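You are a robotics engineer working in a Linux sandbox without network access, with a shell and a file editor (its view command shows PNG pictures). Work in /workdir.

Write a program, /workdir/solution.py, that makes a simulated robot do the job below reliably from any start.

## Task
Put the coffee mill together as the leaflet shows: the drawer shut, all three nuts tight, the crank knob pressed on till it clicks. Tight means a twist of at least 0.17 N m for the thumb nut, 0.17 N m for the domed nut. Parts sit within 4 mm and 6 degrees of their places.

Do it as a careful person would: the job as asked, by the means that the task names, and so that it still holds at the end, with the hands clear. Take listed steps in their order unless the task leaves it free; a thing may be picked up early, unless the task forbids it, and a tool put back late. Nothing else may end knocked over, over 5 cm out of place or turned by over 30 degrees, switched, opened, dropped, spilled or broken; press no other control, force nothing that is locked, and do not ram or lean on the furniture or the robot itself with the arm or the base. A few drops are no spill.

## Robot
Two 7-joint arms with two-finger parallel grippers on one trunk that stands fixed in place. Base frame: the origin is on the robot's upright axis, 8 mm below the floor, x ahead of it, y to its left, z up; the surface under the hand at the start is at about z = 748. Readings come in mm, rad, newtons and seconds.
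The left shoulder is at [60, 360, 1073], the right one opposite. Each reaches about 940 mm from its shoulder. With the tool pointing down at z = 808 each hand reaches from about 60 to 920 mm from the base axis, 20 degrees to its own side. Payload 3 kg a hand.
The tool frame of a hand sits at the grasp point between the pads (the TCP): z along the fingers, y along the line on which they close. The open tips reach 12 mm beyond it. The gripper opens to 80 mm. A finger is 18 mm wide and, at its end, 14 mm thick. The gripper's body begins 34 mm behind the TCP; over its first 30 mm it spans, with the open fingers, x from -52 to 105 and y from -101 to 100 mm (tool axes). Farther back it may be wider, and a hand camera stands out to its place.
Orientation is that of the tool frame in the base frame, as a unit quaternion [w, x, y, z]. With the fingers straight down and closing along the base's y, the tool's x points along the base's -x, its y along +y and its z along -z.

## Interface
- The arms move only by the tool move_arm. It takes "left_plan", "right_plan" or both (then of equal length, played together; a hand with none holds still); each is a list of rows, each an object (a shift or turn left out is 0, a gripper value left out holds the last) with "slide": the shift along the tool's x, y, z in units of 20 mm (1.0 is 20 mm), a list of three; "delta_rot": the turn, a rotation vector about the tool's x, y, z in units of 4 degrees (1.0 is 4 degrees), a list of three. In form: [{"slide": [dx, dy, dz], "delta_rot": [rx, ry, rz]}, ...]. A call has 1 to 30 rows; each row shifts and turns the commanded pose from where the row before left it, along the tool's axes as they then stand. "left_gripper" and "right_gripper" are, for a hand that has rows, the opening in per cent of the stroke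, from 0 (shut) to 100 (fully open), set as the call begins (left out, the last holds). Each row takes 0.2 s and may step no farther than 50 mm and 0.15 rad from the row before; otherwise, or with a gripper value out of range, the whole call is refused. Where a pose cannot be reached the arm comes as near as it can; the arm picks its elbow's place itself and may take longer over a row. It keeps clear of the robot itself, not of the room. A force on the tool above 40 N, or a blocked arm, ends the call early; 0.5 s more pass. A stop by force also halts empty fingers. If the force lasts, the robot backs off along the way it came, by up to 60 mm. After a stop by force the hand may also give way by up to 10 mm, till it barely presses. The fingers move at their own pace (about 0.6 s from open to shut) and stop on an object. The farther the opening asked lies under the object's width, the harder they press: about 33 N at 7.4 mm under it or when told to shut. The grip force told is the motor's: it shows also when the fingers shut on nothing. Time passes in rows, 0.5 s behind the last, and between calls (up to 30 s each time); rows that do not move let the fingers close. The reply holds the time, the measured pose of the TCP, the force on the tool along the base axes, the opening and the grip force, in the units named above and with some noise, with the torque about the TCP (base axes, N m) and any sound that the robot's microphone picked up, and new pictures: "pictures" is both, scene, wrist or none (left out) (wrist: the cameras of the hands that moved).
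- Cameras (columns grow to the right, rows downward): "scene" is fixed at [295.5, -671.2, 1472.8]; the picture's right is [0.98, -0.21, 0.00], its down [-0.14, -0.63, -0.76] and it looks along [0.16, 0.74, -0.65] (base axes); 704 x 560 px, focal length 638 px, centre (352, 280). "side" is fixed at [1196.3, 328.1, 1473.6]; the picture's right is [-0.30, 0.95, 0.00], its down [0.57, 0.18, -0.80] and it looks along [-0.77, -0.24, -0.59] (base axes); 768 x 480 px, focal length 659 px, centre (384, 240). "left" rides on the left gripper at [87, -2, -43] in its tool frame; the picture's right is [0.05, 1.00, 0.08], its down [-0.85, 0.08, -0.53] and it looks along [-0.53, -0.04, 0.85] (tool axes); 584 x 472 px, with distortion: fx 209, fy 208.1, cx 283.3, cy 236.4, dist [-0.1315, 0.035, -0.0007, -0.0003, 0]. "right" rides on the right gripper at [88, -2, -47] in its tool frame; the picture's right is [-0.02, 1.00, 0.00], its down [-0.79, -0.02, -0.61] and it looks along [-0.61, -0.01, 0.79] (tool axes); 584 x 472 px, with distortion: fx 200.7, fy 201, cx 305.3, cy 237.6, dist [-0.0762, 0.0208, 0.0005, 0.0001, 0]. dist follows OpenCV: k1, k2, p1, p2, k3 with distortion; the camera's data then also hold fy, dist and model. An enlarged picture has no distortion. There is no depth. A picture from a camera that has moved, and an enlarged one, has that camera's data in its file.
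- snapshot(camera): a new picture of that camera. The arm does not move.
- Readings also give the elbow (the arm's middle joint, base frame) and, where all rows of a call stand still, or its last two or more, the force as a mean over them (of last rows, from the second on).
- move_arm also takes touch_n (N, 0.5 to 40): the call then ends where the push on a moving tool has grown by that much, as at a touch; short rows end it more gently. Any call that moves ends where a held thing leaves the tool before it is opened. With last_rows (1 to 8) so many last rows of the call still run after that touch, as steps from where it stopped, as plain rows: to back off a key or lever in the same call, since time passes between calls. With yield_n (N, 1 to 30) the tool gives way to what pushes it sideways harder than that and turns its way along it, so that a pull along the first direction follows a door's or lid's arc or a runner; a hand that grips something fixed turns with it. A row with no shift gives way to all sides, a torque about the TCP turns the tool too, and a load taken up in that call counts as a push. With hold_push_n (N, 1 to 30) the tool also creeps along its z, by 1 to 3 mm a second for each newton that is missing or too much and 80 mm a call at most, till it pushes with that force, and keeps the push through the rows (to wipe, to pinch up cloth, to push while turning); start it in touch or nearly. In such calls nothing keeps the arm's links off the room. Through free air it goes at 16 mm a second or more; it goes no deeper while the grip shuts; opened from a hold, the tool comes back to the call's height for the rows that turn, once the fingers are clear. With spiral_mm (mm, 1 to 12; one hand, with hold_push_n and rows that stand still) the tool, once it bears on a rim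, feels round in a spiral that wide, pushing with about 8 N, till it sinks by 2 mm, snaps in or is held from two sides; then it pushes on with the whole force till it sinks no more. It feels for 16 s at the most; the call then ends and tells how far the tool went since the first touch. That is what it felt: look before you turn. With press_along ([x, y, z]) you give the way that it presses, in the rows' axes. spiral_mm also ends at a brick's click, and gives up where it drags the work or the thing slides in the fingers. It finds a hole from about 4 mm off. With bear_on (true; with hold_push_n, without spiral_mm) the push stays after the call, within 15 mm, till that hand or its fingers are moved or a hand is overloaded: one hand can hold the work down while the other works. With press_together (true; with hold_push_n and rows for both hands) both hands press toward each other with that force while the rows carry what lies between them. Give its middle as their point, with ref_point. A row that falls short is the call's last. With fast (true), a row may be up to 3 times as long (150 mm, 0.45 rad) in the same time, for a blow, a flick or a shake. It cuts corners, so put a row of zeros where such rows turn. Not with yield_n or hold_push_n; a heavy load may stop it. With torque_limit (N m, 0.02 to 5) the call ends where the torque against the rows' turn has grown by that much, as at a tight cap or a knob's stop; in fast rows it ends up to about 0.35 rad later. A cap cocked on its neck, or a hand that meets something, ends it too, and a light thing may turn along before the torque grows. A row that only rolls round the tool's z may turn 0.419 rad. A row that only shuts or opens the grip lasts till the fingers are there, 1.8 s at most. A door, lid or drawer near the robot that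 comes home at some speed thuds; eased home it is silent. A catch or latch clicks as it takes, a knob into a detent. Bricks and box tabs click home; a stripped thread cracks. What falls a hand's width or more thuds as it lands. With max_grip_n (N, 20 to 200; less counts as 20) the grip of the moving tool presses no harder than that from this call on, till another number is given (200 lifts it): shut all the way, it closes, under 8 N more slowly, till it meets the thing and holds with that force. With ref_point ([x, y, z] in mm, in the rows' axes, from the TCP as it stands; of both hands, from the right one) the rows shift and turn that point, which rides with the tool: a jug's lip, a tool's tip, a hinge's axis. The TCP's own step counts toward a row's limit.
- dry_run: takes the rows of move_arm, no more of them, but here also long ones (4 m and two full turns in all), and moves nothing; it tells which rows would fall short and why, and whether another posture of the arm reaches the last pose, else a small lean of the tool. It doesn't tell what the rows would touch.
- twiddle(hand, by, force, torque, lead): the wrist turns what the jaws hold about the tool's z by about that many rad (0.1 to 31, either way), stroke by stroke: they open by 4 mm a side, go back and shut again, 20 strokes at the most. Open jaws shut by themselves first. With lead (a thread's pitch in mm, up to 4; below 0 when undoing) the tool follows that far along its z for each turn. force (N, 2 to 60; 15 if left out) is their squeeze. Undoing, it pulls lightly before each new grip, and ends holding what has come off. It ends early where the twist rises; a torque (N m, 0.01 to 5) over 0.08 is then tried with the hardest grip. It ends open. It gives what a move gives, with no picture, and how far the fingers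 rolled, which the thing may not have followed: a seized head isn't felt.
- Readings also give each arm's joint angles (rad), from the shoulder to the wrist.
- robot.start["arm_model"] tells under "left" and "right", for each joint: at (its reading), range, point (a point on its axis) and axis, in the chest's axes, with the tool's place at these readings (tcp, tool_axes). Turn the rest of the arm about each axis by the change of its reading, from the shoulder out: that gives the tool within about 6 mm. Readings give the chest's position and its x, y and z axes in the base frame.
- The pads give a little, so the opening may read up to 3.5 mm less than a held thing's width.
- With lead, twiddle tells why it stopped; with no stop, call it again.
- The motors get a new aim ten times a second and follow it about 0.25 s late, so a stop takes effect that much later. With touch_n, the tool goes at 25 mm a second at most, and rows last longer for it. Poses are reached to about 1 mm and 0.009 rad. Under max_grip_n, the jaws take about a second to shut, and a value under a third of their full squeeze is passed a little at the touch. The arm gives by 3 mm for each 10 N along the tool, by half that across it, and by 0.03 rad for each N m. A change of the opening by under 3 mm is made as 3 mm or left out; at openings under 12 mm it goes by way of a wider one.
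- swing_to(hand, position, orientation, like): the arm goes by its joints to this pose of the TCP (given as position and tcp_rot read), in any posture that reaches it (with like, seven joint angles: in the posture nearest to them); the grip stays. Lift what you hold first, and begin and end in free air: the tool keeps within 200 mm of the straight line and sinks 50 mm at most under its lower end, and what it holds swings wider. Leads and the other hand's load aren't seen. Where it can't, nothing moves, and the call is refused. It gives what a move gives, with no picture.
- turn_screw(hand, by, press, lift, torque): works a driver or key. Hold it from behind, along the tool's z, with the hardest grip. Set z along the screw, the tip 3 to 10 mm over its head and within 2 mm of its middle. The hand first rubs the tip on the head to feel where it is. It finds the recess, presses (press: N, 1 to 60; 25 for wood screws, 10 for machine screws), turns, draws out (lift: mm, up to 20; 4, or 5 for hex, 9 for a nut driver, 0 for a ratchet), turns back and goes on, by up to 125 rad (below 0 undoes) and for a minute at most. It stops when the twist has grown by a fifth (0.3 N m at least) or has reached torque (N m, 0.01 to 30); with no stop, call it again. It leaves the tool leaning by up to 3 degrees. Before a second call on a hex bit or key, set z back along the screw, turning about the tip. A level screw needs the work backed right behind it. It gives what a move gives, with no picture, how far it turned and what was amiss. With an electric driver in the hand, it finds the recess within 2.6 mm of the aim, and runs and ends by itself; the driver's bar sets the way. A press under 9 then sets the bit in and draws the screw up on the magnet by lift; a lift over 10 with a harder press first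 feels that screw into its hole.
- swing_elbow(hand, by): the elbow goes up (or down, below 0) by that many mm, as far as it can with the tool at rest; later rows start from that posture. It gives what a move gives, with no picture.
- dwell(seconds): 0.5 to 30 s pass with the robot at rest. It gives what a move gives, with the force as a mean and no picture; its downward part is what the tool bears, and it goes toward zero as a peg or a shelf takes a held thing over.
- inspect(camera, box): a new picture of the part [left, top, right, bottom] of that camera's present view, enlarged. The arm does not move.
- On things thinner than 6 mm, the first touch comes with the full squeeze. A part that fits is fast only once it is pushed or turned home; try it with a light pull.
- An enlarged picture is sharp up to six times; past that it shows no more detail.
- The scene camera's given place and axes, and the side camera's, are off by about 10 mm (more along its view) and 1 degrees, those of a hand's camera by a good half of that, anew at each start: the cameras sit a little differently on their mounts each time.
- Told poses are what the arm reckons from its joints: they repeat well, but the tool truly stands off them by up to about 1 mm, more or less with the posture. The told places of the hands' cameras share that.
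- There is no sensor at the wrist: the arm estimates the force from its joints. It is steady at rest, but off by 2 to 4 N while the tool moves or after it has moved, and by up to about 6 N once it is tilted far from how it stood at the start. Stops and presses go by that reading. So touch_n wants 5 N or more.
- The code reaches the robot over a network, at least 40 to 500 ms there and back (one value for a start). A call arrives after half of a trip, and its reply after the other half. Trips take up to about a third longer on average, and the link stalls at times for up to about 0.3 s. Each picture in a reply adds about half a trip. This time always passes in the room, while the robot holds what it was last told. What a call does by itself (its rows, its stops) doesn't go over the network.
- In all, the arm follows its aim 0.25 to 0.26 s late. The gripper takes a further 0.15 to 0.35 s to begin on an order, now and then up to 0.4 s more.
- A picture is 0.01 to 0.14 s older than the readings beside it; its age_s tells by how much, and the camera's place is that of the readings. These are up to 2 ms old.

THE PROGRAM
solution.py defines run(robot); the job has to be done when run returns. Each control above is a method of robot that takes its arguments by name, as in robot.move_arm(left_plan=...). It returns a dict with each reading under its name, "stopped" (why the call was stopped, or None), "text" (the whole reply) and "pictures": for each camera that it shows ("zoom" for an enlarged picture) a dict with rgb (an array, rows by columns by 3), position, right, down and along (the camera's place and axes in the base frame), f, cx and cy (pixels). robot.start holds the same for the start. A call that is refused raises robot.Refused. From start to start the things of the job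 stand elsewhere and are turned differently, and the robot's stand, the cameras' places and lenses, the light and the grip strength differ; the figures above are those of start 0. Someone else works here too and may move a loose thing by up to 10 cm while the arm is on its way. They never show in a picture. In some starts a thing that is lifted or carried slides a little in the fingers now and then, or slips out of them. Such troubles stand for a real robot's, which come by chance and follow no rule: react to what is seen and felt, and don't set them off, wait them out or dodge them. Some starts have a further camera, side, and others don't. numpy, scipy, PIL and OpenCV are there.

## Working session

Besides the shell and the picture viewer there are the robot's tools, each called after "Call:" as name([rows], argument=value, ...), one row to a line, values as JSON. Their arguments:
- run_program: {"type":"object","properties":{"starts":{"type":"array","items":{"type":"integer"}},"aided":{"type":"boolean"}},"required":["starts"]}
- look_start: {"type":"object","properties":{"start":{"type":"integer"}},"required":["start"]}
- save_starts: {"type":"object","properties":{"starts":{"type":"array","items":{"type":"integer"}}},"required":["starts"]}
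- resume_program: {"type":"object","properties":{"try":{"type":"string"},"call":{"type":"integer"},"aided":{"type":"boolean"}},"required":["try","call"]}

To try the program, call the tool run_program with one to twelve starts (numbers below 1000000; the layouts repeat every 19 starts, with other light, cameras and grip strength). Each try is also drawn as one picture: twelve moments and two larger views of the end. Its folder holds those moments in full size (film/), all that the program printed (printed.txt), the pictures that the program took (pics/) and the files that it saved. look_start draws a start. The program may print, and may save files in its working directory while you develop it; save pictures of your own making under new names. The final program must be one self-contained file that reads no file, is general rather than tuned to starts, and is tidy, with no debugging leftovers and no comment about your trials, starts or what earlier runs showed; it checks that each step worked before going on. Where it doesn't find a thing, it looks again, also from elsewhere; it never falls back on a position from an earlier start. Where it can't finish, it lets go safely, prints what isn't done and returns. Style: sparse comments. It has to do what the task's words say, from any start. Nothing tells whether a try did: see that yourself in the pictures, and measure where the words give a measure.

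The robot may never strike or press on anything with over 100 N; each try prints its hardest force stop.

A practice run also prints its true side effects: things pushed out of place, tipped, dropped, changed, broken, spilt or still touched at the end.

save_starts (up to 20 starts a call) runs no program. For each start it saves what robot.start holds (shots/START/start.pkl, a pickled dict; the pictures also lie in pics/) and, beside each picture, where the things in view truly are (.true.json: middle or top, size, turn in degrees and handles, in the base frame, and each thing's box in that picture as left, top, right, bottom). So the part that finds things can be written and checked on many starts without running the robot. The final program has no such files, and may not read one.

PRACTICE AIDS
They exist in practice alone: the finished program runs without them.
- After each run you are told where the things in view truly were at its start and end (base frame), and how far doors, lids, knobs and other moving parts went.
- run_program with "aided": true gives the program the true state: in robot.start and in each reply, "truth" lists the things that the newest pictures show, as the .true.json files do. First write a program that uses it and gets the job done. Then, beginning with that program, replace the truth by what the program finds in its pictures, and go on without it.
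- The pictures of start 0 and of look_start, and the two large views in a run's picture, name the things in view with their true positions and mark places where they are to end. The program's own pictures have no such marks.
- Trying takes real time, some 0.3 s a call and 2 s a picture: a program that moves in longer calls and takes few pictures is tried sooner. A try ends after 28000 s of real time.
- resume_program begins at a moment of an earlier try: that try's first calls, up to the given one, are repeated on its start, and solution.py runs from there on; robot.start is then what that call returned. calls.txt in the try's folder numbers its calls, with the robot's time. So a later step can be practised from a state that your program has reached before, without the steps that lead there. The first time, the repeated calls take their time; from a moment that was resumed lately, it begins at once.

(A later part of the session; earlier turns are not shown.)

Call:
run_program(starts=[0,1,10,18], aided=true)

```text
start 0: the program ran to its end; ended at 1389 s after 996 calls; force stops 0; side effects: none; picture: runs/032_start0/film.png
truly, at the start (base frame, mm): mill case middle [518.0, 129.0, 829.0], turned -87.0 degrees; grounds drawer middle [349.0, 480.0, 771.0], turned 56.0 degrees; burr ring middle [494.0, 494.0, 764.0], turned -21.0 degrees; burr spindle middle [474.0, 357.0, 818.0], turned 75.0 degrees; bean hopper middle [331.0, 234.0, 771.0], turned -78.0 degrees; bridge bar middle [586.0, -109.0, 765.0], turned -116.0 degrees; half lid middle [371.0, -138.0, 760.0], turned -104.0 degrees; half lid middle [730.0, -178.0, 760.0], turned -74.0 degrees; spacer sleeve middle [336.0, -11.0, 754.0], turned 142.0 degrees; setting ring middle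 [647.0, 134.0, 752.0], turned -1.0 degrees; crank arm middle [301.0, 41.0, 760.0], turned -98.0 degrees; thumb nut middle [667.0, 73.0, 754.0], turned 68.0 degrees; thumb nut middle [616.0, -193.0, 754.0], turned 39.0 degrees; domed nut middle [665.0, -218.0, 757.0], turned 74.0 degrees; crank knob middle [476.0, -273.0, 762.0], turned -137.0 degrees; parts rest middle [563.0, -98.0, 754.0], turned -116.0 degrees
truly, at the end (base frame, mm): mill case middle [518.0, 129.0, 829.0], turned -87.0 degrees; grounds drawer middle [349.0, 480.0, 771.0], turned 56.0 degrees; burr ring middle [589.0, 448.0, 764.0], turned -45.0 degrees; burr spindle middle [491.0, 485.0, 758.0], turned 150.0 degrees; bean hopper middle [331.0, 234.0, 771.0], turned -78.0 degrees; bridge bar middle [420.0, -129.0, 752.0], turned -90.0 degrees; half lid middle [352.0, -56.0, 760.0], turned -109.0 degrees; half lid middle [730.0, -178.0, 760.0], turned -74.0 degrees; spacer sleeve middle [360.0, -16.0, 754.0], turned 121.0 degrees; setting ring middle [647.0, 134.0, 752.0], turned -1.0 degrees; crank arm middle [301.0, 41.0, 760.0], turned -98.0 degrees; thumb nut middle [696.0, -68.0, 754.0], turned 75.0 degrees; thumb nut middle [616.0, -193.0, 754.0], turned 39.0 degrees; domed nut middle [476.0, -265.0, 757.0], turned 105.0 degrees; crank knob middle [468.0, -297.0, 762.0], turned -151.0 degrees; parts rest middle [563.0, -98.0, 754.0], turned -116.0 degrees

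start 1: the program ran to its end; ended at 1843 s after 1417 calls; force stops 0; side effects: none; picture: runs/032_start1/film.png
truly, at the start (base frame, mm): mill case middle [610.0, 125.0, 822.0], turned -95.0 degrees; grounds drawer middle [584.0, 478.0, 766.0], turned -170.0 degrees; burr ring middle [789.0, 188.0, 759.0], turned -124.0 degrees; burr spindle middle [560.0, 317.0, 811.0], turned 86.0 degrees; bean hopper middle [445.0, 126.0, 766.0], turned -29.0 degrees; bridge bar middle [718.0, -79.0, 760.0], turned -87.0 degrees; half lid middle [542.0, -227.0, 755.0], turned 30.0 degrees; half lid middle [477.0, -8.0, 755.0], turned 3.0 degrees; spacer sleeve middle [771.0, 118.0, 749.0], turned -163.0 degrees; setting ring middle [461.0, -62.0, 747.0], turned 29.0 degrees; crank arm middle [779.0, -23.0, 755.0], turned -57.0 degrees; thumb nut middle [565.0, -37.0, 749.0], turned 109.0 degrees; thumb nut middle [426.0, 237.0, 749.0], turned 125.0 degrees; domed nut middle [716.0, -251.0, 752.0], turned -141.0 degrees; crank knob middle [457.0, -261.0, 757.0], turned -90.0 degrees; parts rest middle [692.0, -81.0, 750.0], turned -87.0 degrees
truly, at the end (base frame, mm): mill case middle [610.0, 125.0, 822.0], turned -95.0 degrees; grounds drawer middle [584.0, 478.0, 766.0], turned -170.0 degrees; burr ring middle [789.0, 188.0, 759.0], turned -124.0 degrees; burr spindle middle [466.0, 284.0, 752.0], turned -68.0 degrees; bean hopper middle [732.0, 461.0, 766.0], turned 18.0 degrees; bridge bar middle [718.0, -79.0, 760.0], turned -87.0 degrees; half lid middle [624.0, -236.0, 755.0], turned -30.0 degrees; half lid middle [444.0, -7.0, 755.0], turned -180.0 degrees; spacer sleeve middle [771.0, 118.0, 749.0], turned -163.0 degrees; setting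 ring middle [697.0, -224.0, 747.0], turned -2.0 degrees; crank arm middle [535.0, -208.0, 752.0], turned -166.0 degrees; thumb nut middle [732.0, 417.0, 754.0], turned -85.0 degrees; thumb nut middle [426.0, 237.0, 749.0], turned 125.0 degrees; domed nut middle [541.0, -116.0, 752.0], turned 67.0 degrees; crank knob middle [455.0, -103.0, 757.0], turned -130.0 degrees; spindle holder middle [641.0, 341.0, 754.0], turned -127.0 degrees

start 10: the program ran to its end; ended at 759 s after 484 calls; force stops 0; side effects: none; picture: runs/032_start10/film.png
truly, at the start (base frame, mm): mill case middle [610.0, 307.0, 818.0], turned -96.0 degrees; grounds drawer middle [424.0, 190.0, 762.0], turned -76.0 degrees; burr ring middle [732.0, 356.0, 755.0], turned -127.0 degrees; burr spindle middle [689.0, 601.0, 807.0], turned -71.0 degrees; bean hopper middle [423.0, 573.0, 762.0], turned -100.0 degrees; bridge bar middle [649.0, 42.0, 756.0], turned -83.0 degrees; half lid middle [516.0, -67.0, 751.0], turned 69.0 degrees; half lid middle [765.0, 89.0, 751.0], turned -111.0 degrees; spacer sleeve middle [679.0, 183.0, 745.0], turned 91.0 degrees; setting ring middle [802.0, -57.0, 743.0], turned -8.0 degrees; crank arm middle [748.0, -77.0, 751.0], turned -59.0 degrees; thumb nut middle [617.0, 144.0, 745.0], turned -26.0 degrees; thumb nut middle [597.0, -140.0, 745.0], turned 8.0 degrees; domed nut middle [704.0, -127.0, 748.0], turned 112.0 degrees; crank knob middle [419.0, 45.0, 753.0], turned 147.0 degrees; parts rest middle [623.0, 39.0, 746.0], turned -83.0 degrees
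truly, at the end (base frame, mm):

start 18: the program ran to its end; ended at 1290 s after 881 calls; force stops 0; side effects: none; picture: runs/032_start18/film.png
truly, at the start (base frame, mm): mill case middle [558.0, -43.0, 823.0], turned -99.0 degrees; grounds drawer middle [521.0, 179.0, 767.0], turned -8.0 degrees; burr ring middle [682.0, 195.0, 760.0], turned -99.0 degrees; burr spindle middle [787.0, 26.0, 812.0], turned -91.0 degrees; bean hopper middle [646.0, 347.0, 767.0], turned 69.0 degrees; bridge bar middle [586.0, -279.0, 761.0], turned -129.0 degrees; half lid middle [388.0, -25.0, 755.0], turned 16.0 degrees; half lid middle [472.0, -422.0, 755.0], turned -76.0 degrees; spacer sleeve middle [346.0, -296.0, 750.0], turned 128.0 degrees; setting ring middle [713.0, -62.0, 747.0], turned -38.0 degrees; crank arm middle [697.0, -172.0, 756.0], turned 170.0 degrees; thumb nut middle [348.0, -180.0, 750.0], turned -75.0 degrees; thumb nut middle [401.0, 113.0, 750.0], turned -111.0 degrees; domed nut middle [682.0, -348.0, 753.0], turned -43.0 degrees; crank knob middle [332.0, -130.0, 757.0], turned 171.0 degrees; parts rest middle [566.0, -263.0, 750.0], turned -129.0 degrees
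truly, at the end (base frame, mm):
```

```bash
cd /workdir; cat dev/config.py; cat dev/steps.py; for s in 0 1 10 18; do echo "== $s"; grep "^##\|TROUBLE" runs/032_start$s/log.txt | cut -c1-220; done
```

```text
EXEC=1
KINDS={0:[('thumb nut',90),('sleeve',80),('lid',90),('ring',90),('spindle',30),('bridge',60),('domed nut',90)],
1:[('domed nut',90),('hopper',80),('crank',60),('knob',90),('thumb nut',90),('lid',90),('spindle',40)],
10:[('ring',70),('thumb nut',70),('crank',90),('drawer',60),('sleeve',90),('hopper',90),('setting ring',90)],
18:[('spindle',20),('knob',20),('domed nut',60),('lid',70),('bridge',50),('sleeve',60),('thumb nut',90)]}
seed=int(os.getcwd().split('start')[-1]); rng=np.random.default_rng(seed+C.get('SEED',0))
TR['most']=999
def throw(t,want):
    picks=B.uncover(t); pick=picks[0]
    if want>50:
        leaning=[h for h in picks if angle(-(h.T@h.grip.G)[:3,2],EZ)>35]
        if leaning: pick=leaning[0]
    B.take(t,pick); a=pick.arm; cloud=B.cloud(t); best=None
    for spot in B.spots(t,cloud,[a])[:2]:
        for k in range(400):
            d=rng.normal(size=2); T=tool_pose((*spot,B.table+110+(60 if t.kind=='spindle' else 0)),a.easy_yaw(spot)+rng.uniform(-90,90),np.r_[unit(d)*np.radians(rng.uniform(20,48)),0])
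            e=abs(angle((T@a.hold)[:3,2],EZ)-want)+(30*abs((T@a.hold)[2,0]) if t.kind in ('bridge','crank','lid') else 0)
            if (not best or e<best[0]) and a.strain(T)<9 and B.room(a,T,60,cloud)>15 and B.reaches(a,T): best=e,T
    B.travel(a,best[1]); t.T=a.T@a.hold; a.fingers(min(a.width+30,80)); a.rows([STILL]*8)
    raise Trouble('thrown')
for kind,want in C['KINDS'][seed]:
    t=B.part(kind); f=next(f for f in LEAFLET if f.kind==kind); print('#### ',kind,now())
    try:
        for k in range(3):
            try: throw(t,want)
            except Trouble as e:
                print(e); B.lost+=e.things; B.insist(B.recover)
                if str(e)=='thrown': break
        print('## lies',kind,ps(t.T),true(kind,B,t))
        B.insist(B.fetch,t,f); a=[a for a in B.arms if a.load][0]; B.check_hold(a); print('## got',kind,true(kind,B,t),now())
        B.insist(B.unload)
    except Exception as e:
        print('## GAVE UP',kind,now(),traceback.format_exc()[-400:]); B.lost=[]
        try: B.free_hands(); B.lost=[]; B.unload()
        except Exception as e: print('## stuck',e); break
== 0
####  thumb nut t=115 n=69
## lies thumb nut [729.39  99.67 761.19] yaw -130.4 tilt 90.0 T: d[ 0.59 -0.53 -2.19] yaw -132 tilt 90
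## got thumb nut T: d[ 0.7  -0.11 -0.52] yaw -13 tilt 1 t=281 n=159
####  sleeve t=292 n=166
## lies sleeve [349.02  44.13 757.99] yaw -50.9 tilt 90.0 T: d[ 0.05 -1.94 -1.99] yaw -54 tilt 90
!! TROUBLE t=389 n=223 fetch>take
!! TROUBLE t=407 n=237 fetch>take
!! TROUBLE t=425 n=251 fetch>take
!! TROUBLE t=442 n=265 fetch>take
!! TROUBLE t=461 n=280 fetch>take
!! TROUBLE t=479 n=294 fetch>take
!! TROUBLE t=496 n=308 fetch>take
## GAVE UP sleeve t=496 n=308 Traceback (most recent call last):
####  lid t=501 n=311
## lies lid [364.34 -60.57 791.48] yaw -108.2 tilt 134.5 T: d[ 0.33  0.41 -0.97] yaw 158 tilt 135
!! TROUBLE t=544 n=336 fetch>uncover>put_aside>detour
!! TROUBLE t=552 n=338 fetch>uncover>put_aside>detour
!! TROUBLE t=556 n=340 fetch>uncover>put_aside>detour
!! TROUBLE t=560 n=342 fetch>uncover>put_aside>detour
!! TROUBLE t=564 n=344 fetch>uncover>put_aside>detour
!! TROUBLE t=568 n=346 fetch>uncover>put_aside>detour
!! TROUBLE t=572 n=348 fetch>uncover>put_aside>detour
## GAVE UP lid t=572 n=348 Traceback (most recent call last):
####  ring t=577 n=350
## lies ring [594.93 391.81 749.23] yaw 1.2 tilt 0.0 T: d[ 1.07 -0.81 -1.18] yaw -149 tilt 0
## got ring T: d[ 0.3  -0.69 -0.4 ] yaw -149 tilt 0 t=630 n=384
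####  spindle t=642 n=391
## lies spindle [444.32 402.47 765.94] yaw -176.1 tilt 95.7 T: d[ 1.4  -0.23 -1.01] yaw 2 tilt 96
## got spindle T: d[ 0.53  0.35 -0.83] yaw 58 tilt 95 t=721 n=440
####  bridge t=734 n=447
## lies bridge [ 420.38 -125.45  749.45] yaw 81.3 tilt 0.0 
## got bridge T: d[ 0.31 -0.96 -0.68] yaw 168 tilt 180 t=795 n=485
####  domed nut t=806 n=492
!! TROUBLE t=942 n=596 recover>find_again>find_anywhere
!! TROUBLE t=1022 n=665 recover>find_again>find_anywhere
!! TROUBLE t=1096 n=732 recover>find_again>find_anywhere
!! TROUBLE t=1168 n=798 recover>find_again>find_anywhere
!! TROUBLE t=1241 n=864 recover>find_again>find_anywhere
!! TROUBLE t=1311 n=927 recover>find_again>find_anywhere
!! TROUBLE t=1383 n=993 recover>find_again>find_anywhere
## GAVE UP domed nut t=1383 n=993 ost recent call last):
== 1
####  domed nut t=100 n=69
## lies domed nut [ 604.24 -271.16  753.84] yaw 126.2 tilt 90.0 T: d[ 0.15  0.88 -0.84] yaw 126 tilt 90
!! TROUBLE t=264 n=205 fetch>carry>travel>fly>go
!! TROUBLE t=296 n=227 fetch>carry>travel>fly>go
## got domed nut T: d[0.22 0.32 0.22] yaw 159 tilt 0 t=461 n=342
####  hopper t=471 n=349
## lies hopper [ 442.31 -134.31  742.83] yaw -0.2 tilt 0.0 T: d[-0.31  0.31 -0.08] yaw 8 tilt 0
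## got hopper T: d[0.27 0.27 0.04] yaw 7 tilt 1 t=541 n=387
####  crank t=561 n=395
## lies crank [479.67 -65.12 743.33] yaw -96.8 tilt 0.0 T: d[-0.94 -2.98  4.72] yaw -1 tilt 8
!! TROUBLE t=619 n=431 fetch>carry>travel>fly>go
!! TROUBLE t=850 n=572 fetch
!! TROUBLE t=994 n=678 fetch
!! TROUBLE t=1052 n=716 fetch>uncover>put_aside>carry>take>move>go
!! TROUBLE t=1075 n=736 fetch>uncover>put_aside>carry>take>move>go
!! TROUBLE t=1110 n=763 fetch>topple
!! TROUBLE t=1136 n=781 fetch>topple
## GAVE UP crank t=1136 n=781 Traceback (most recent call last):
####  knob t=1140 n=784
## lies knob [ 479.92 -117.64  753.2 ] yaw 135.9 tilt 78.9 T: d[-0.31  0.44  0.08] yaw -18 tilt 79
## got knob T: d[-1.42  0.67 -1.19] yaw -24 tilt 79 t=1187 n=820
####  thumb nut t=1198 n=827
!! TROUBLE t=1293 n=907 recover>find_again>find_anywhere
!! TROUBLE t=1351 n=971 recover>find_again>find_anywhere
!! TROUBLE t=1417 n=1040 recover>find_again>find_anywhere
!! TROUBLE t=1481 n=1107 recover>find_again>find_anywhere
!! TROUBLE t=1545 n=1175 recover>find_again>find_anywhere
!! TROUBLE t=1610 n=1244 recover>find_again>find_anywhere
!! TROUBLE t=1673 n=1311 recover>find_again>find_anywhere
## GAVE UP thumb nut t=1673 n=1311 ost recent call last):
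####  lid t=1678 n=1314
## lies lid [507.95 -29.36 743.31] yaw 84.5 tilt 0.0 T: d[0.13 0.47 0.17] yaw 180 tilt 0
## got lid T: d[0.51 0.32 0.3 ] yaw 179 tilt 0 t=1730 n=1349
####  spindle t=1746 n=1356
## lies spindle [485.91 297.7  759.34] yaw -142.4 tilt 95.7 T: d[-0.33  1.1   0.39] yaw -106 tilt 96
## got spindle T: d[-1.24 -0.14 -0.89] yaw 139 tilt 96 t=1832 n=1410
== 10
####  ring t=107 n=69
## lies ring [692.52 515.6  771.44] yaw 179.3 tilt 180.0 
## got ring  t=237 n=151
####  thumb nut t=247 n=158
## lies thumb nut [549.93  32.37 740.44] yaw 0.2 tilt 0.0 
!! TROUBLE t=289 n=184 fetch>take
!! TROUBLE t=307 n=191 fetch>carry>take
!! TROUBLE t=322 n=203 fetch>take
!! TROUBLE t=341 n=210 fetch>carry>take
!! TROUBLE t=356 n=222 fetch>take
## got thumb nut T: d[-0.33 -0.07 -0.88] yaw 52 tilt 0 t=482 n=289
####  crank t=492 n=296
## lies crank [585.67 -21.24 740.49] yaw -42.7 tilt 0.0 T: d[-0.4  -1.36  1.48] yaw 54 tilt 3
## got crank T: d[-0.39  0.03 -0.61] yaw 96 tilt 0 t=585 n=350
####  drawer t=600 n=357
!! TROUBLE t=631 n=374 recover>find_again>vantage>travel>fly>go
!! TROUBLE t=635 n=378 recover>find_again>vantage>travel>fly>go
!! TROUBLE t=639 n=382 recover>find_again>vantage>travel>fly>go
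!! TROUBLE t=643 n=386 recover>find_again>vantage>travel>fly>go
!! TROUBLE t=646 n=390 recover>find_again>vantage>travel>fly>go
!! TROUBLE t=650 n=394 recover>find_again>vantage>travel>fly>go
!! TROUBLE t=654 n=398 recover>find_again>vantage>travel>fly>go
## GAVE UP drawer t=654 n=398 most recent call last):
####  sleeve t=658 n=401
## lies sleeve [677.89 184.4  740.39] yaw -119.9 tilt 0.0 T: d[ 1.11 -1.4  -1.56] yaw -173 tilt 0
!! TROUBLE t=675 n=414 fetch>take>travel>fly>go
!! TROUBLE t=680 n=418 fetch>take>travel>fly>go
!! TROUBLE t=685 n=422 fetch>take>travel>fly>go
!! TROUBLE t=690 n=426 fetch>take>travel>fly>go
!! TROUBLE t=695 n=430 fetch>take>travel>fly>go
!! TROUBLE t=699 n=434 fetch>take>travel>fly>go
!! TROUBLE t=704 n=438 fetch>take>travel>fly>go
## GAVE UP sleeve t=704 n=438 Traceback (most recent call last):
####  hopper t=707 n=441
## lies hopper [422.88 572.8  740.04] yaw 1.1 tilt 0.0 T: d[ 0.12  0.2  -1.42] yaw -4 tilt 0
!! TROUBLE t=724 n=454 fetch>take>travel>fly>go
!! TROUBLE t=728 n=458 fetch>take>travel>fly>go
!! TROUBLE t=733 n=462 fetch>take>travel>fly>go
!! TROUBLE t=738 n=466 fetch>take>travel>fly>go
!! TROUBLE t=743 n=470 fetch>take>travel>fly>go
!! TROUBLE t=748 n=474 fetch>take>travel>fly>go
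!! TROUBLE t=753 n=478 fetch>take>travel>fly>go
## GAVE UP hopper t=753 n=478 Traceback (most recent call last):
####  setting ring t=756 n=481
## GAVE UP setting ring t=756 n=481 Traceback (most recent call last):
== 18
####  spindle t=114 n=68
## lies spindle [778.98 165.61 760.14] yaw 32.5 tilt 95.7 T: d[-2.2   0.18 -0.3 ] yaw 41 tilt 96
## got spindle T: d[ 0.37  0.76 -0.43] yaw 128 tilt 96 t=212 n=122
####  knob t=224 n=129
!! TROUBLE t=321 n=204 recover>find_again>find_anywhere
!! TROUBLE t=403 n=269 recover>find_again>find_anywhere
!! TROUBLE t=479 n=332 recover>find_again>find_anywhere
!! TROUBLE t=552 n=394 recover>find_again>find_anywhere
!! TROUBLE t=638 n=459 recover>find_again>find_anywhere
!! TROUBLE t=714 n=524 recover>find_again>find_anywhere
!! TROUBLE t=814 n=592 recover>find_again>find_anywhere
## GAVE UP knob t=814 n=592 ck (most recent call last):
####  domed nut t=819 n=595
## lies domed nut [ 542.37 -349.64  754.57] yaw 7.9 tilt 90.0 T: d[-0.42  0.53 -0.57] yaw 16 tilt 90
## got domed nut T: d[-0.81 -0.5   0.9 ] yaw 98 tilt 0 t=949 n=678
####  lid t=960 n=685
## lies lid [ 434.73 -332.24  743.87] yaw 52.4 tilt 0.0 T: d[-0.42  1.54 -0.57] yaw 151 tilt 0
## got lid T: d[ 0.12 -0.2   0.48] yaw 151 tilt 0 t=1019 n=720
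####  bridge t=1036 n=727
## lies bridge [ 564.74 -455.02  745.03] yaw 153.4 tilt 2.3 
## got bridge T: d[-0.28  0.11 -0.18] yaw -108 tilt 180 t=1091 n=763
####  sleeve t=1105 n=770
## lies sleeve [ 660.39 -288.96  752.31] yaw -10.8 tilt 90.0 
## got sleeve  t=1199 n=831
####  thumb nut t=1212 n=838
## lies thumb nut [643.67 191.88 743.86] yaw -0.2 tilt 0.0 
## got thumb nut  t=1275 n=874
```

```bash
cd /workdir; wc -l src/*.py; cat src/f_hands.py
```

```text
   155 src/a_geom.py
   299 src/b_vision.py
   165 src/c_parts.py
   270 src/d_arm.py
   204 src/e_bench.py
   333 src/e_survey.py
   246 src/f_hands.py
   101 src/g_site.py
   349 src/h_fit.py
    82 src/i_job.py
  2204 total


# ---------------------------------------------------------------- taking and putting down

def pair(picks, places):
    """The cheapest way to take a thing and put it down with one arm and grip."""
    ways = [(a, b) for b in places for a in picks if a.arm is b.arm and a.grip is b.grip]
    return min(ways, key=lambda way: way[0].cost + way[1].cost, default=None)


def cheapest(holds, count=None):
    return sorted(holds, key=lambda hold: hold.cost)[:count]


def short_of(fitting, way):
    """The part's pose on the case when it has that far still to go."""
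    return pose(way * (-EY if fitting.kind == 'drawer' else EZ)) @ fitting.seat


class Handler(Survey):
    def take(self, thing, hold, lift=25.0):
        arm, G = hold.arm, hold.grip.G
        if arm.load is thing:
            return
        print('take', thing.kind, arm.side, round(hold.cost, 1), 'lean', round(angle(-(hold.T @ G)[:3, 2], EZ)), 'open', round(hold.opening - hold.grip.width), now())  #DEV
        thing.T, views = hold.T, []
        over = max(thing.cloud()[:, 2].max() - (thing.T @ G)[2, 3] + TIP + 6, 14)
        self.travel(arm, shift(z=60) @ drawn_back(thing.T @ G, over), hold.opening)
        for margin in (14, 6):
            views.append(arm.look(thing.corners(margin)))
            if not self.recognise(thing, views[-1:]):
                raise Trouble(f'the {thing.kind} is not where it was', thing)
            if not thing.near(hold.T):
                raise Trouble(f'the {thing.kind} lies otherwise than it seemed to')
            thing.T = self.refit(thing, views, [1, 1, 0.5 * (len(views) - 1), 0, 0, 1], 1.2)[0]
            arm.move(drawn_back(thing.T @ G, over), 12)
        T = thing.T @ G
        if arm.touch(T, 10, 3) and arm.miss(T)[0] > 2:
            raise Trouble(f'the fingers met something by the {thing.kind}', thing)
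        arm.home_in(T, tries=2)
        arm.fingers(0)
        print('  width', arm.width, round(hold.grip.width, 1), arm.squeeze, 'z', round(thing.cloud()[:, 2].min() - self.table, 1))  #DEV
        if abs(arm.width - hold.grip.width) > 2.5 or arm.width < 0.5:
            raise Trouble(f'the fingers missed the {thing.kind}', thing)
        arm.load, arm.grip, arm.hold, arm.bias = thing, hold.grip, inv(arm.T) @ thing.T, np.eye(4)
        if np.ptp(thing.mesh.V, axis=0).max() < 45:
            self.gauge_hold(arm)
        arm.move(shift(z=lift) @ arm.aim, 6)
        if thing.kind == 'drawer' and box_gap(thing.mesh.box(), thing.T, self.case.cloud()) < 10:
            arm.move(pose(20 * unit((thing.middle - self.case.middle) * [1, 1, 0])) @ arm.aim, 6)

    def fit_load(self, arm, view, slip=np.eye(4)):
        return self.refit(arm.load, [view], (0.8, 0.5, 0.6, 0.3, 3, 2), 3, arm.T @ slip @ arm.hold @ inv(arm.bias), arm.T)

    def gauge_hold(self, arm):
        """Finds what one view of a small load is off by, while the table still bears it."""
        thing = arm.load
        view = arm.look(thing.corners(6))
        thing.T = self.refit(thing, [view], [1, 1, 0, 0, 0, 2], 2)[0]
        arm.hold = inv(arm.T) @ thing.T
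        arm.bias = inv(self.fit_load(arm, view)[0]) @ thing.T
        print('  bias', ps(arm.bias))  #DEV

    def check_hold(self, arm):
        """Finds how the load sits in the fingers."""
        thing = arm.load
        thing.T = arm.T @ arm.hold
        view = arm.look(thing.corners(6))
        T, quality = self.fit_load(arm, view)
        if quality < SURE_FIT:
            slips = [shift(z=z) @ turn(EY, pitch) for z in (0, 4) for pitch in (-24, -10, 0, 10, 24)]
            T, quality = clearly_better(best_fit(self.fit_load(arm, view, slip) for slip in slips), (T, quality))
        print('  inhand', ps(inv(thing.T) @ T @ arm.bias), round(quality, 2), arm.width, 'vs grip', ps(inv(arm.T) @ T @ arm.bias @ arm.grip.G))  #DEV
        if quality < MILL_FIT or not arm.holds_load():
            raise Trouble(f'the {thing.kind} has slipped', thing)
        thing.T = T @ arm.bias
        arm.hold = inv(arm.T) @ thing.T
        if angle(arm.hold[:3, 2], inv(arm.grip.G)[:3, 2]) > 9:
            arm.grip = Grip(inv(arm.hold), arm.grip.width, 0.0, False)
            raise Trouble(f'the {thing.kind} has turned in the fingers')

    def let_go(self, arm, opening):
        arm.load.T, arm.load = arm.T @ arm.hold, None
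        arm.fingers(opening)
        arm.aim = arm.T
        arm.move(drawn_back(arm.T, 35), 8)

    def set_down(self, hold):
        arm, thing = hold.arm, hold.arm.load
        T = hold.T @ inv(arm.hold)
        arm.touch(shift(z=4) @ T, step=4) or arm.touch(shift(z=-2.5) @ T)
        height = arm.T[2, 3] - T[2, 3]
        print('  set down', ps(inv(hold.T) @ arm.T @ arm.hold))  #DEV
        if height > 5 and thing is not self.case:
            raise Trouble(f'something lies where the {thing.kind} was to go')
        self.let_go(arm, hold.opening)
        thing.T = hold.T

    def carry(self, thing, pick, place):
        print('carry', thing.kind, 'to', ps(place.T))  #DEV
        self.take(thing, pick)
        self.travel(place.arm, shift(z=25) @ place.T @ inv(place.arm.hold))
        self.check_hold(place.arm)
        place.arm.move(shift(z=18) @ place.T @ inv(place.arm.hold))
        self.set_down(place)
        if all(abs(angle(place.T[:3, 2], EZ) - angle(lie[:3, 2], EZ)) > 2 for lie in self.lies(thing)[0]):
            self.find_again(thing)

    def claimed(self, site, points, margin):
        """Which points are in the way of the case as it goes to the site, and which in the drawer's way there."""
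        def within(T, a, y0, y1):
            x, y, _ = apply(inv(T), points).T / self.scale
            return (np.abs(x) < a + margin) & (y > y0 - margin) & (y < y1 + margin)

        swept = np.zeros(len(points), bool)
        if not self.case.near(site):
            for T in between(self.case.T, site, 30, 0.3):
                swept |= within(T, 74, -66, 66)
        return swept, within(site, 47, -200, 0) | within(site, 118, -310, -70) & (points[:, 2] > self.table + 62)

    def grown(self, site, count=None):
        """Points on the mill as it will stand at the site with so many of its parts, and on all that stays."""
        parts = [apply(site @ self.sized(f.seat), self.meshes[f.kind].cloud()) for f in LEAFLET[:count]]
        return np.vstack([apply(site, self.case.mesh.cloud()), *parts, self.cloud(*self.mill(), *self.loose())])

    def picks(self, thing):
        held = [Hold(0.0, arm, arm.grip, thing.T, 0.0) for arm in self.arms if arm.load is thing]
        return held or cheapest(self.holds(thing, thing.T))

    def places(self, thing, fitting, site, cloud=None):
        """The holds from which the thing can be fitted."""
        exact = [grip for grip in self.grips[thing.kind] if grip.exact]
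        goal, entry = (site @ self.sized(short_of(fitting, way)) for way in (fitting.release, fitting.depth + 10))
        for hold in self.holds(thing, goal, exact, cloud=cloud):
            if self.reaches(hold.arm, entry @ inv(goal) @ hold.T @ hold.grip.G):
                yield hold

    def in_the_way(self, thing, points, margin):
        swept, before = self.claimed(self.site, points, margin)
        return swept if thing.kind == 'drawer' or self.part('drawer').seated else swept | before

    def spots(self, thing, cloud, *teams):
        """Free places on the table that an arm of each team reaches, the handiest first."""
        grid = np.mgrid[WORKSPACE[0]:WORKSPACE[1]:12, WORKSPACE[2]:WORKSPACE[3]:12].reshape(2, -1).T.astype(float)
        size = np.ptp(thing.mesh.V, axis=0)[:2].min() / 2
        free = cKDTree(cloud[:, :2]).query(grid)[0] - size
        tall = cKDTree(cloud[cloud[:, 2] > self.table + 55, :2]).query(grid)[0]
        cost = 80 / np.clip(free, 1, 60) + 300 / np.clip(tall, 1, 130) + norm(grid - thing.middle[:2], axis=1) / 300
        for arms in teams:
            cost += np.min([((norm(grid - arm.shoulder[:2], axis=1) - 550) / 190) ** 8 for arm in arms], 0)
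        usable = (free > 8) & ~self.in_the_way(thing, np.c_[grid, 0 * free], size + 20)
        found = []
        for p in grid[usable][np.argsort(cost[usable])]:
            if cv2.pointPolygonTest(self.ground, p, True) > 30 and all(norm(p - other) > 60 for other in found):
                found.append(p)
        return found[:12]

    def overturn(self, thing, picks):
        """A way to turn a tipped thing as far toward upright as a hand can, for it to fall on from there."""
        spots = {arm: self.spots(thing, self.cloud(thing), [arm])[:2] for arm in self.arms}
        ways = [(max(slant(pick.grip) - lean, 0), pick) for pick in picks for lean in (15, 25, 35, 45, 50)]
        for tilt, pick in sorted(ways, key=lambda way: way[0] + way[1].cost):
            lies = [shift(*spot) @ turn(EZ, yaw) @ self.resting(thing, turn(EY, -tilt))
                    for spot in spots[pick.arm] for yaw in range(0, 360, 45)]
            places = cheapest(hold for T in lies for hold in self.holds(thing, T, [pick.grip], [pick.arm]))
            if places:
                return pick, places[0]
        raise Trouble(f'found no way to turn the {thing.kind} over')

    def topple(self, thing):
        """Pushes over, with shut fingers, a thing that stands on an edge."""
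        points, cloud = thing.cloud(), self.cloud(thing)
        height = points[:, 2].max() - self.table
        top = points[points[:, 2] > self.table + 0.85 * height]
        way = unit((0.1 * thing.T[:3, 1] - thing.T[:3, 2]) * [1, 1, 0])
        first = (top.mean(0) + way * ((top - top.mean(0)) @ way).min()) * [1, 1, 0] + (self.table + 0.8 * height + 7) * EZ
        path = [first + way * ahead + up * EZ for ahead, up in ((-20, 30), (-20, 0), (-10, 0), (0.5 * height - 10, 0.2 * height),
                                                                (min(1.5 * height, 55) - 10, 0.2 * height))]
        yaws = np.degrees(np.arctan2(way[1], way[0])) + np.arange(4) * 90
        options = [(arm, [tool_pose(p, yaw) for p in path]) for arm in self.arms for yaw in yaws]
        for arm, tools in sorted(options, key=lambda option: option[0].strain(option[1][1])):
            if all(arm.strain(T) < np.inf and self.room(arm, T, 0, cloud) > 3 and self.reaches(arm, T) for T in tools):
                print('topple', thing.kind, arm.side, ps(thing.T), now())  #DEV
                self.travel(arm, tools[0], 0)
                arm.follow([T for A, B in zip(tools, tools[1:]) for T in between(A, B, 4)], touch_n=10)
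                arm.move(shift(z=40) @ arm.aim, 8)
                return self.find_again(thing)
        raise Trouble(f'found no way to turn the {thing.kind} over')

    def detour(self, thing, picks, places):
        """A way to put the thing where it can be taken with a grip that suits its place."""
        if thing.tipped():
            return self.overturn(thing, picks)
        later = np.vstack([self.cloud(thing, *self.mill()), self.grown(self.site)])
        cloud = np.vstack([later, self.case.cloud()])
        lying = thing.kind in ('knob', 'spindle') and all(slant(h.grip) > 38 for h in picks)
        places = [h for h in places if not lying or slant(h.grip) > 38]
        lie, yaws = self.lies(thing)[0][lying], range(0, 360 if lying else 360 // len(thing.turns()), 30)
        picks, places = ([h for arm in self.arms for h in cheapest((h for h in holds if h.arm is arm), 4)]
                         for holds in (picks, places))
        for spot in self.spots(thing, cloud, {h.arm for h in picks}, {h.arm for h in places}) if picks and places else []:
            ways = []
            for T in (shift(*spot) @ turn(EZ, yaw) @ lie for yaw in yaws):
                if box_gap(thing.mesh.box(), T, cloud) > 9 and not self.in_the_way(thing, apply(T, thing.mesh.cloud()), 17).any():
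                    then = pair([h for b in places for h in self.holds(thing, T, [b.grip], [b.arm], later)], places)
                    first = then and pair(picks, [h for a in picks for h in self.holds(thing, T, [a.grip], [a.arm])])
                    ways += [first + then] if first else []
            if ways:
                return min(ways, key=lambda way: sum(h.cost for h in way))[:2]
        raise Trouble(f'found no way to take the {thing.kind}')

    def put_aside(self, thing, picks):
        fitting = next(f for f in LEAFLET if f.kind == thing.kind)
        places = self.places(thing, fitting, self.site, self.grown(self.site, LEAFLET.index(fitting)))
        self.carry(thing, *self.detour(thing, picks, list(places)))

    def unload(self, but=None):
        for arm in self.arms:
            if arm.load and arm.load is not but:
                self.put_aside(arm.load, self.picks(arm.load))

    def uncover(self, thing):
        """Clears away what lies on the thing or keeps the fingers from it; gives the ways to take it."""
        self.unload(thing)
        picks, tree = self.picks(thing), cKDTree(thing.cloud()[:, :2])
        others = [(tree.query(t.cloud()[:, :2])[0], t) for t in self.loose() if t is not thing and t.kind != 'spindle']
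        for gaps, other in sorted(others, key=lambda o: o[0].min()) if not any(arm.load for arm in self.arms) else []:
            lies_on = (gaps < 2.5).mean() > 0.05 and other.middle[2] > thing.middle[2]
            if lies_on or not picks and gaps.min() < 40:
                self.put_aside(other, self.picks(other))
                picks = self.picks(thing)
        return picks

    def fetch(self, thing, fitting):
        """Takes the thing with a grip from which it can be fitted."""
        for _ in range(6):
            picks, places = self.uncover(thing), list(self.places(thing, fitting, self.case.T))
            way = pair(picks, places)
            if way:
                self.take(thing, way[0])
                return way[1]
            if thing.tipped() and not picks:
                self.topple(thing)
            else:
                self.carry(thing, *self.detour(thing, picks, places))
        raise Trouble(f'found no way to take the {thing.kind}')
```

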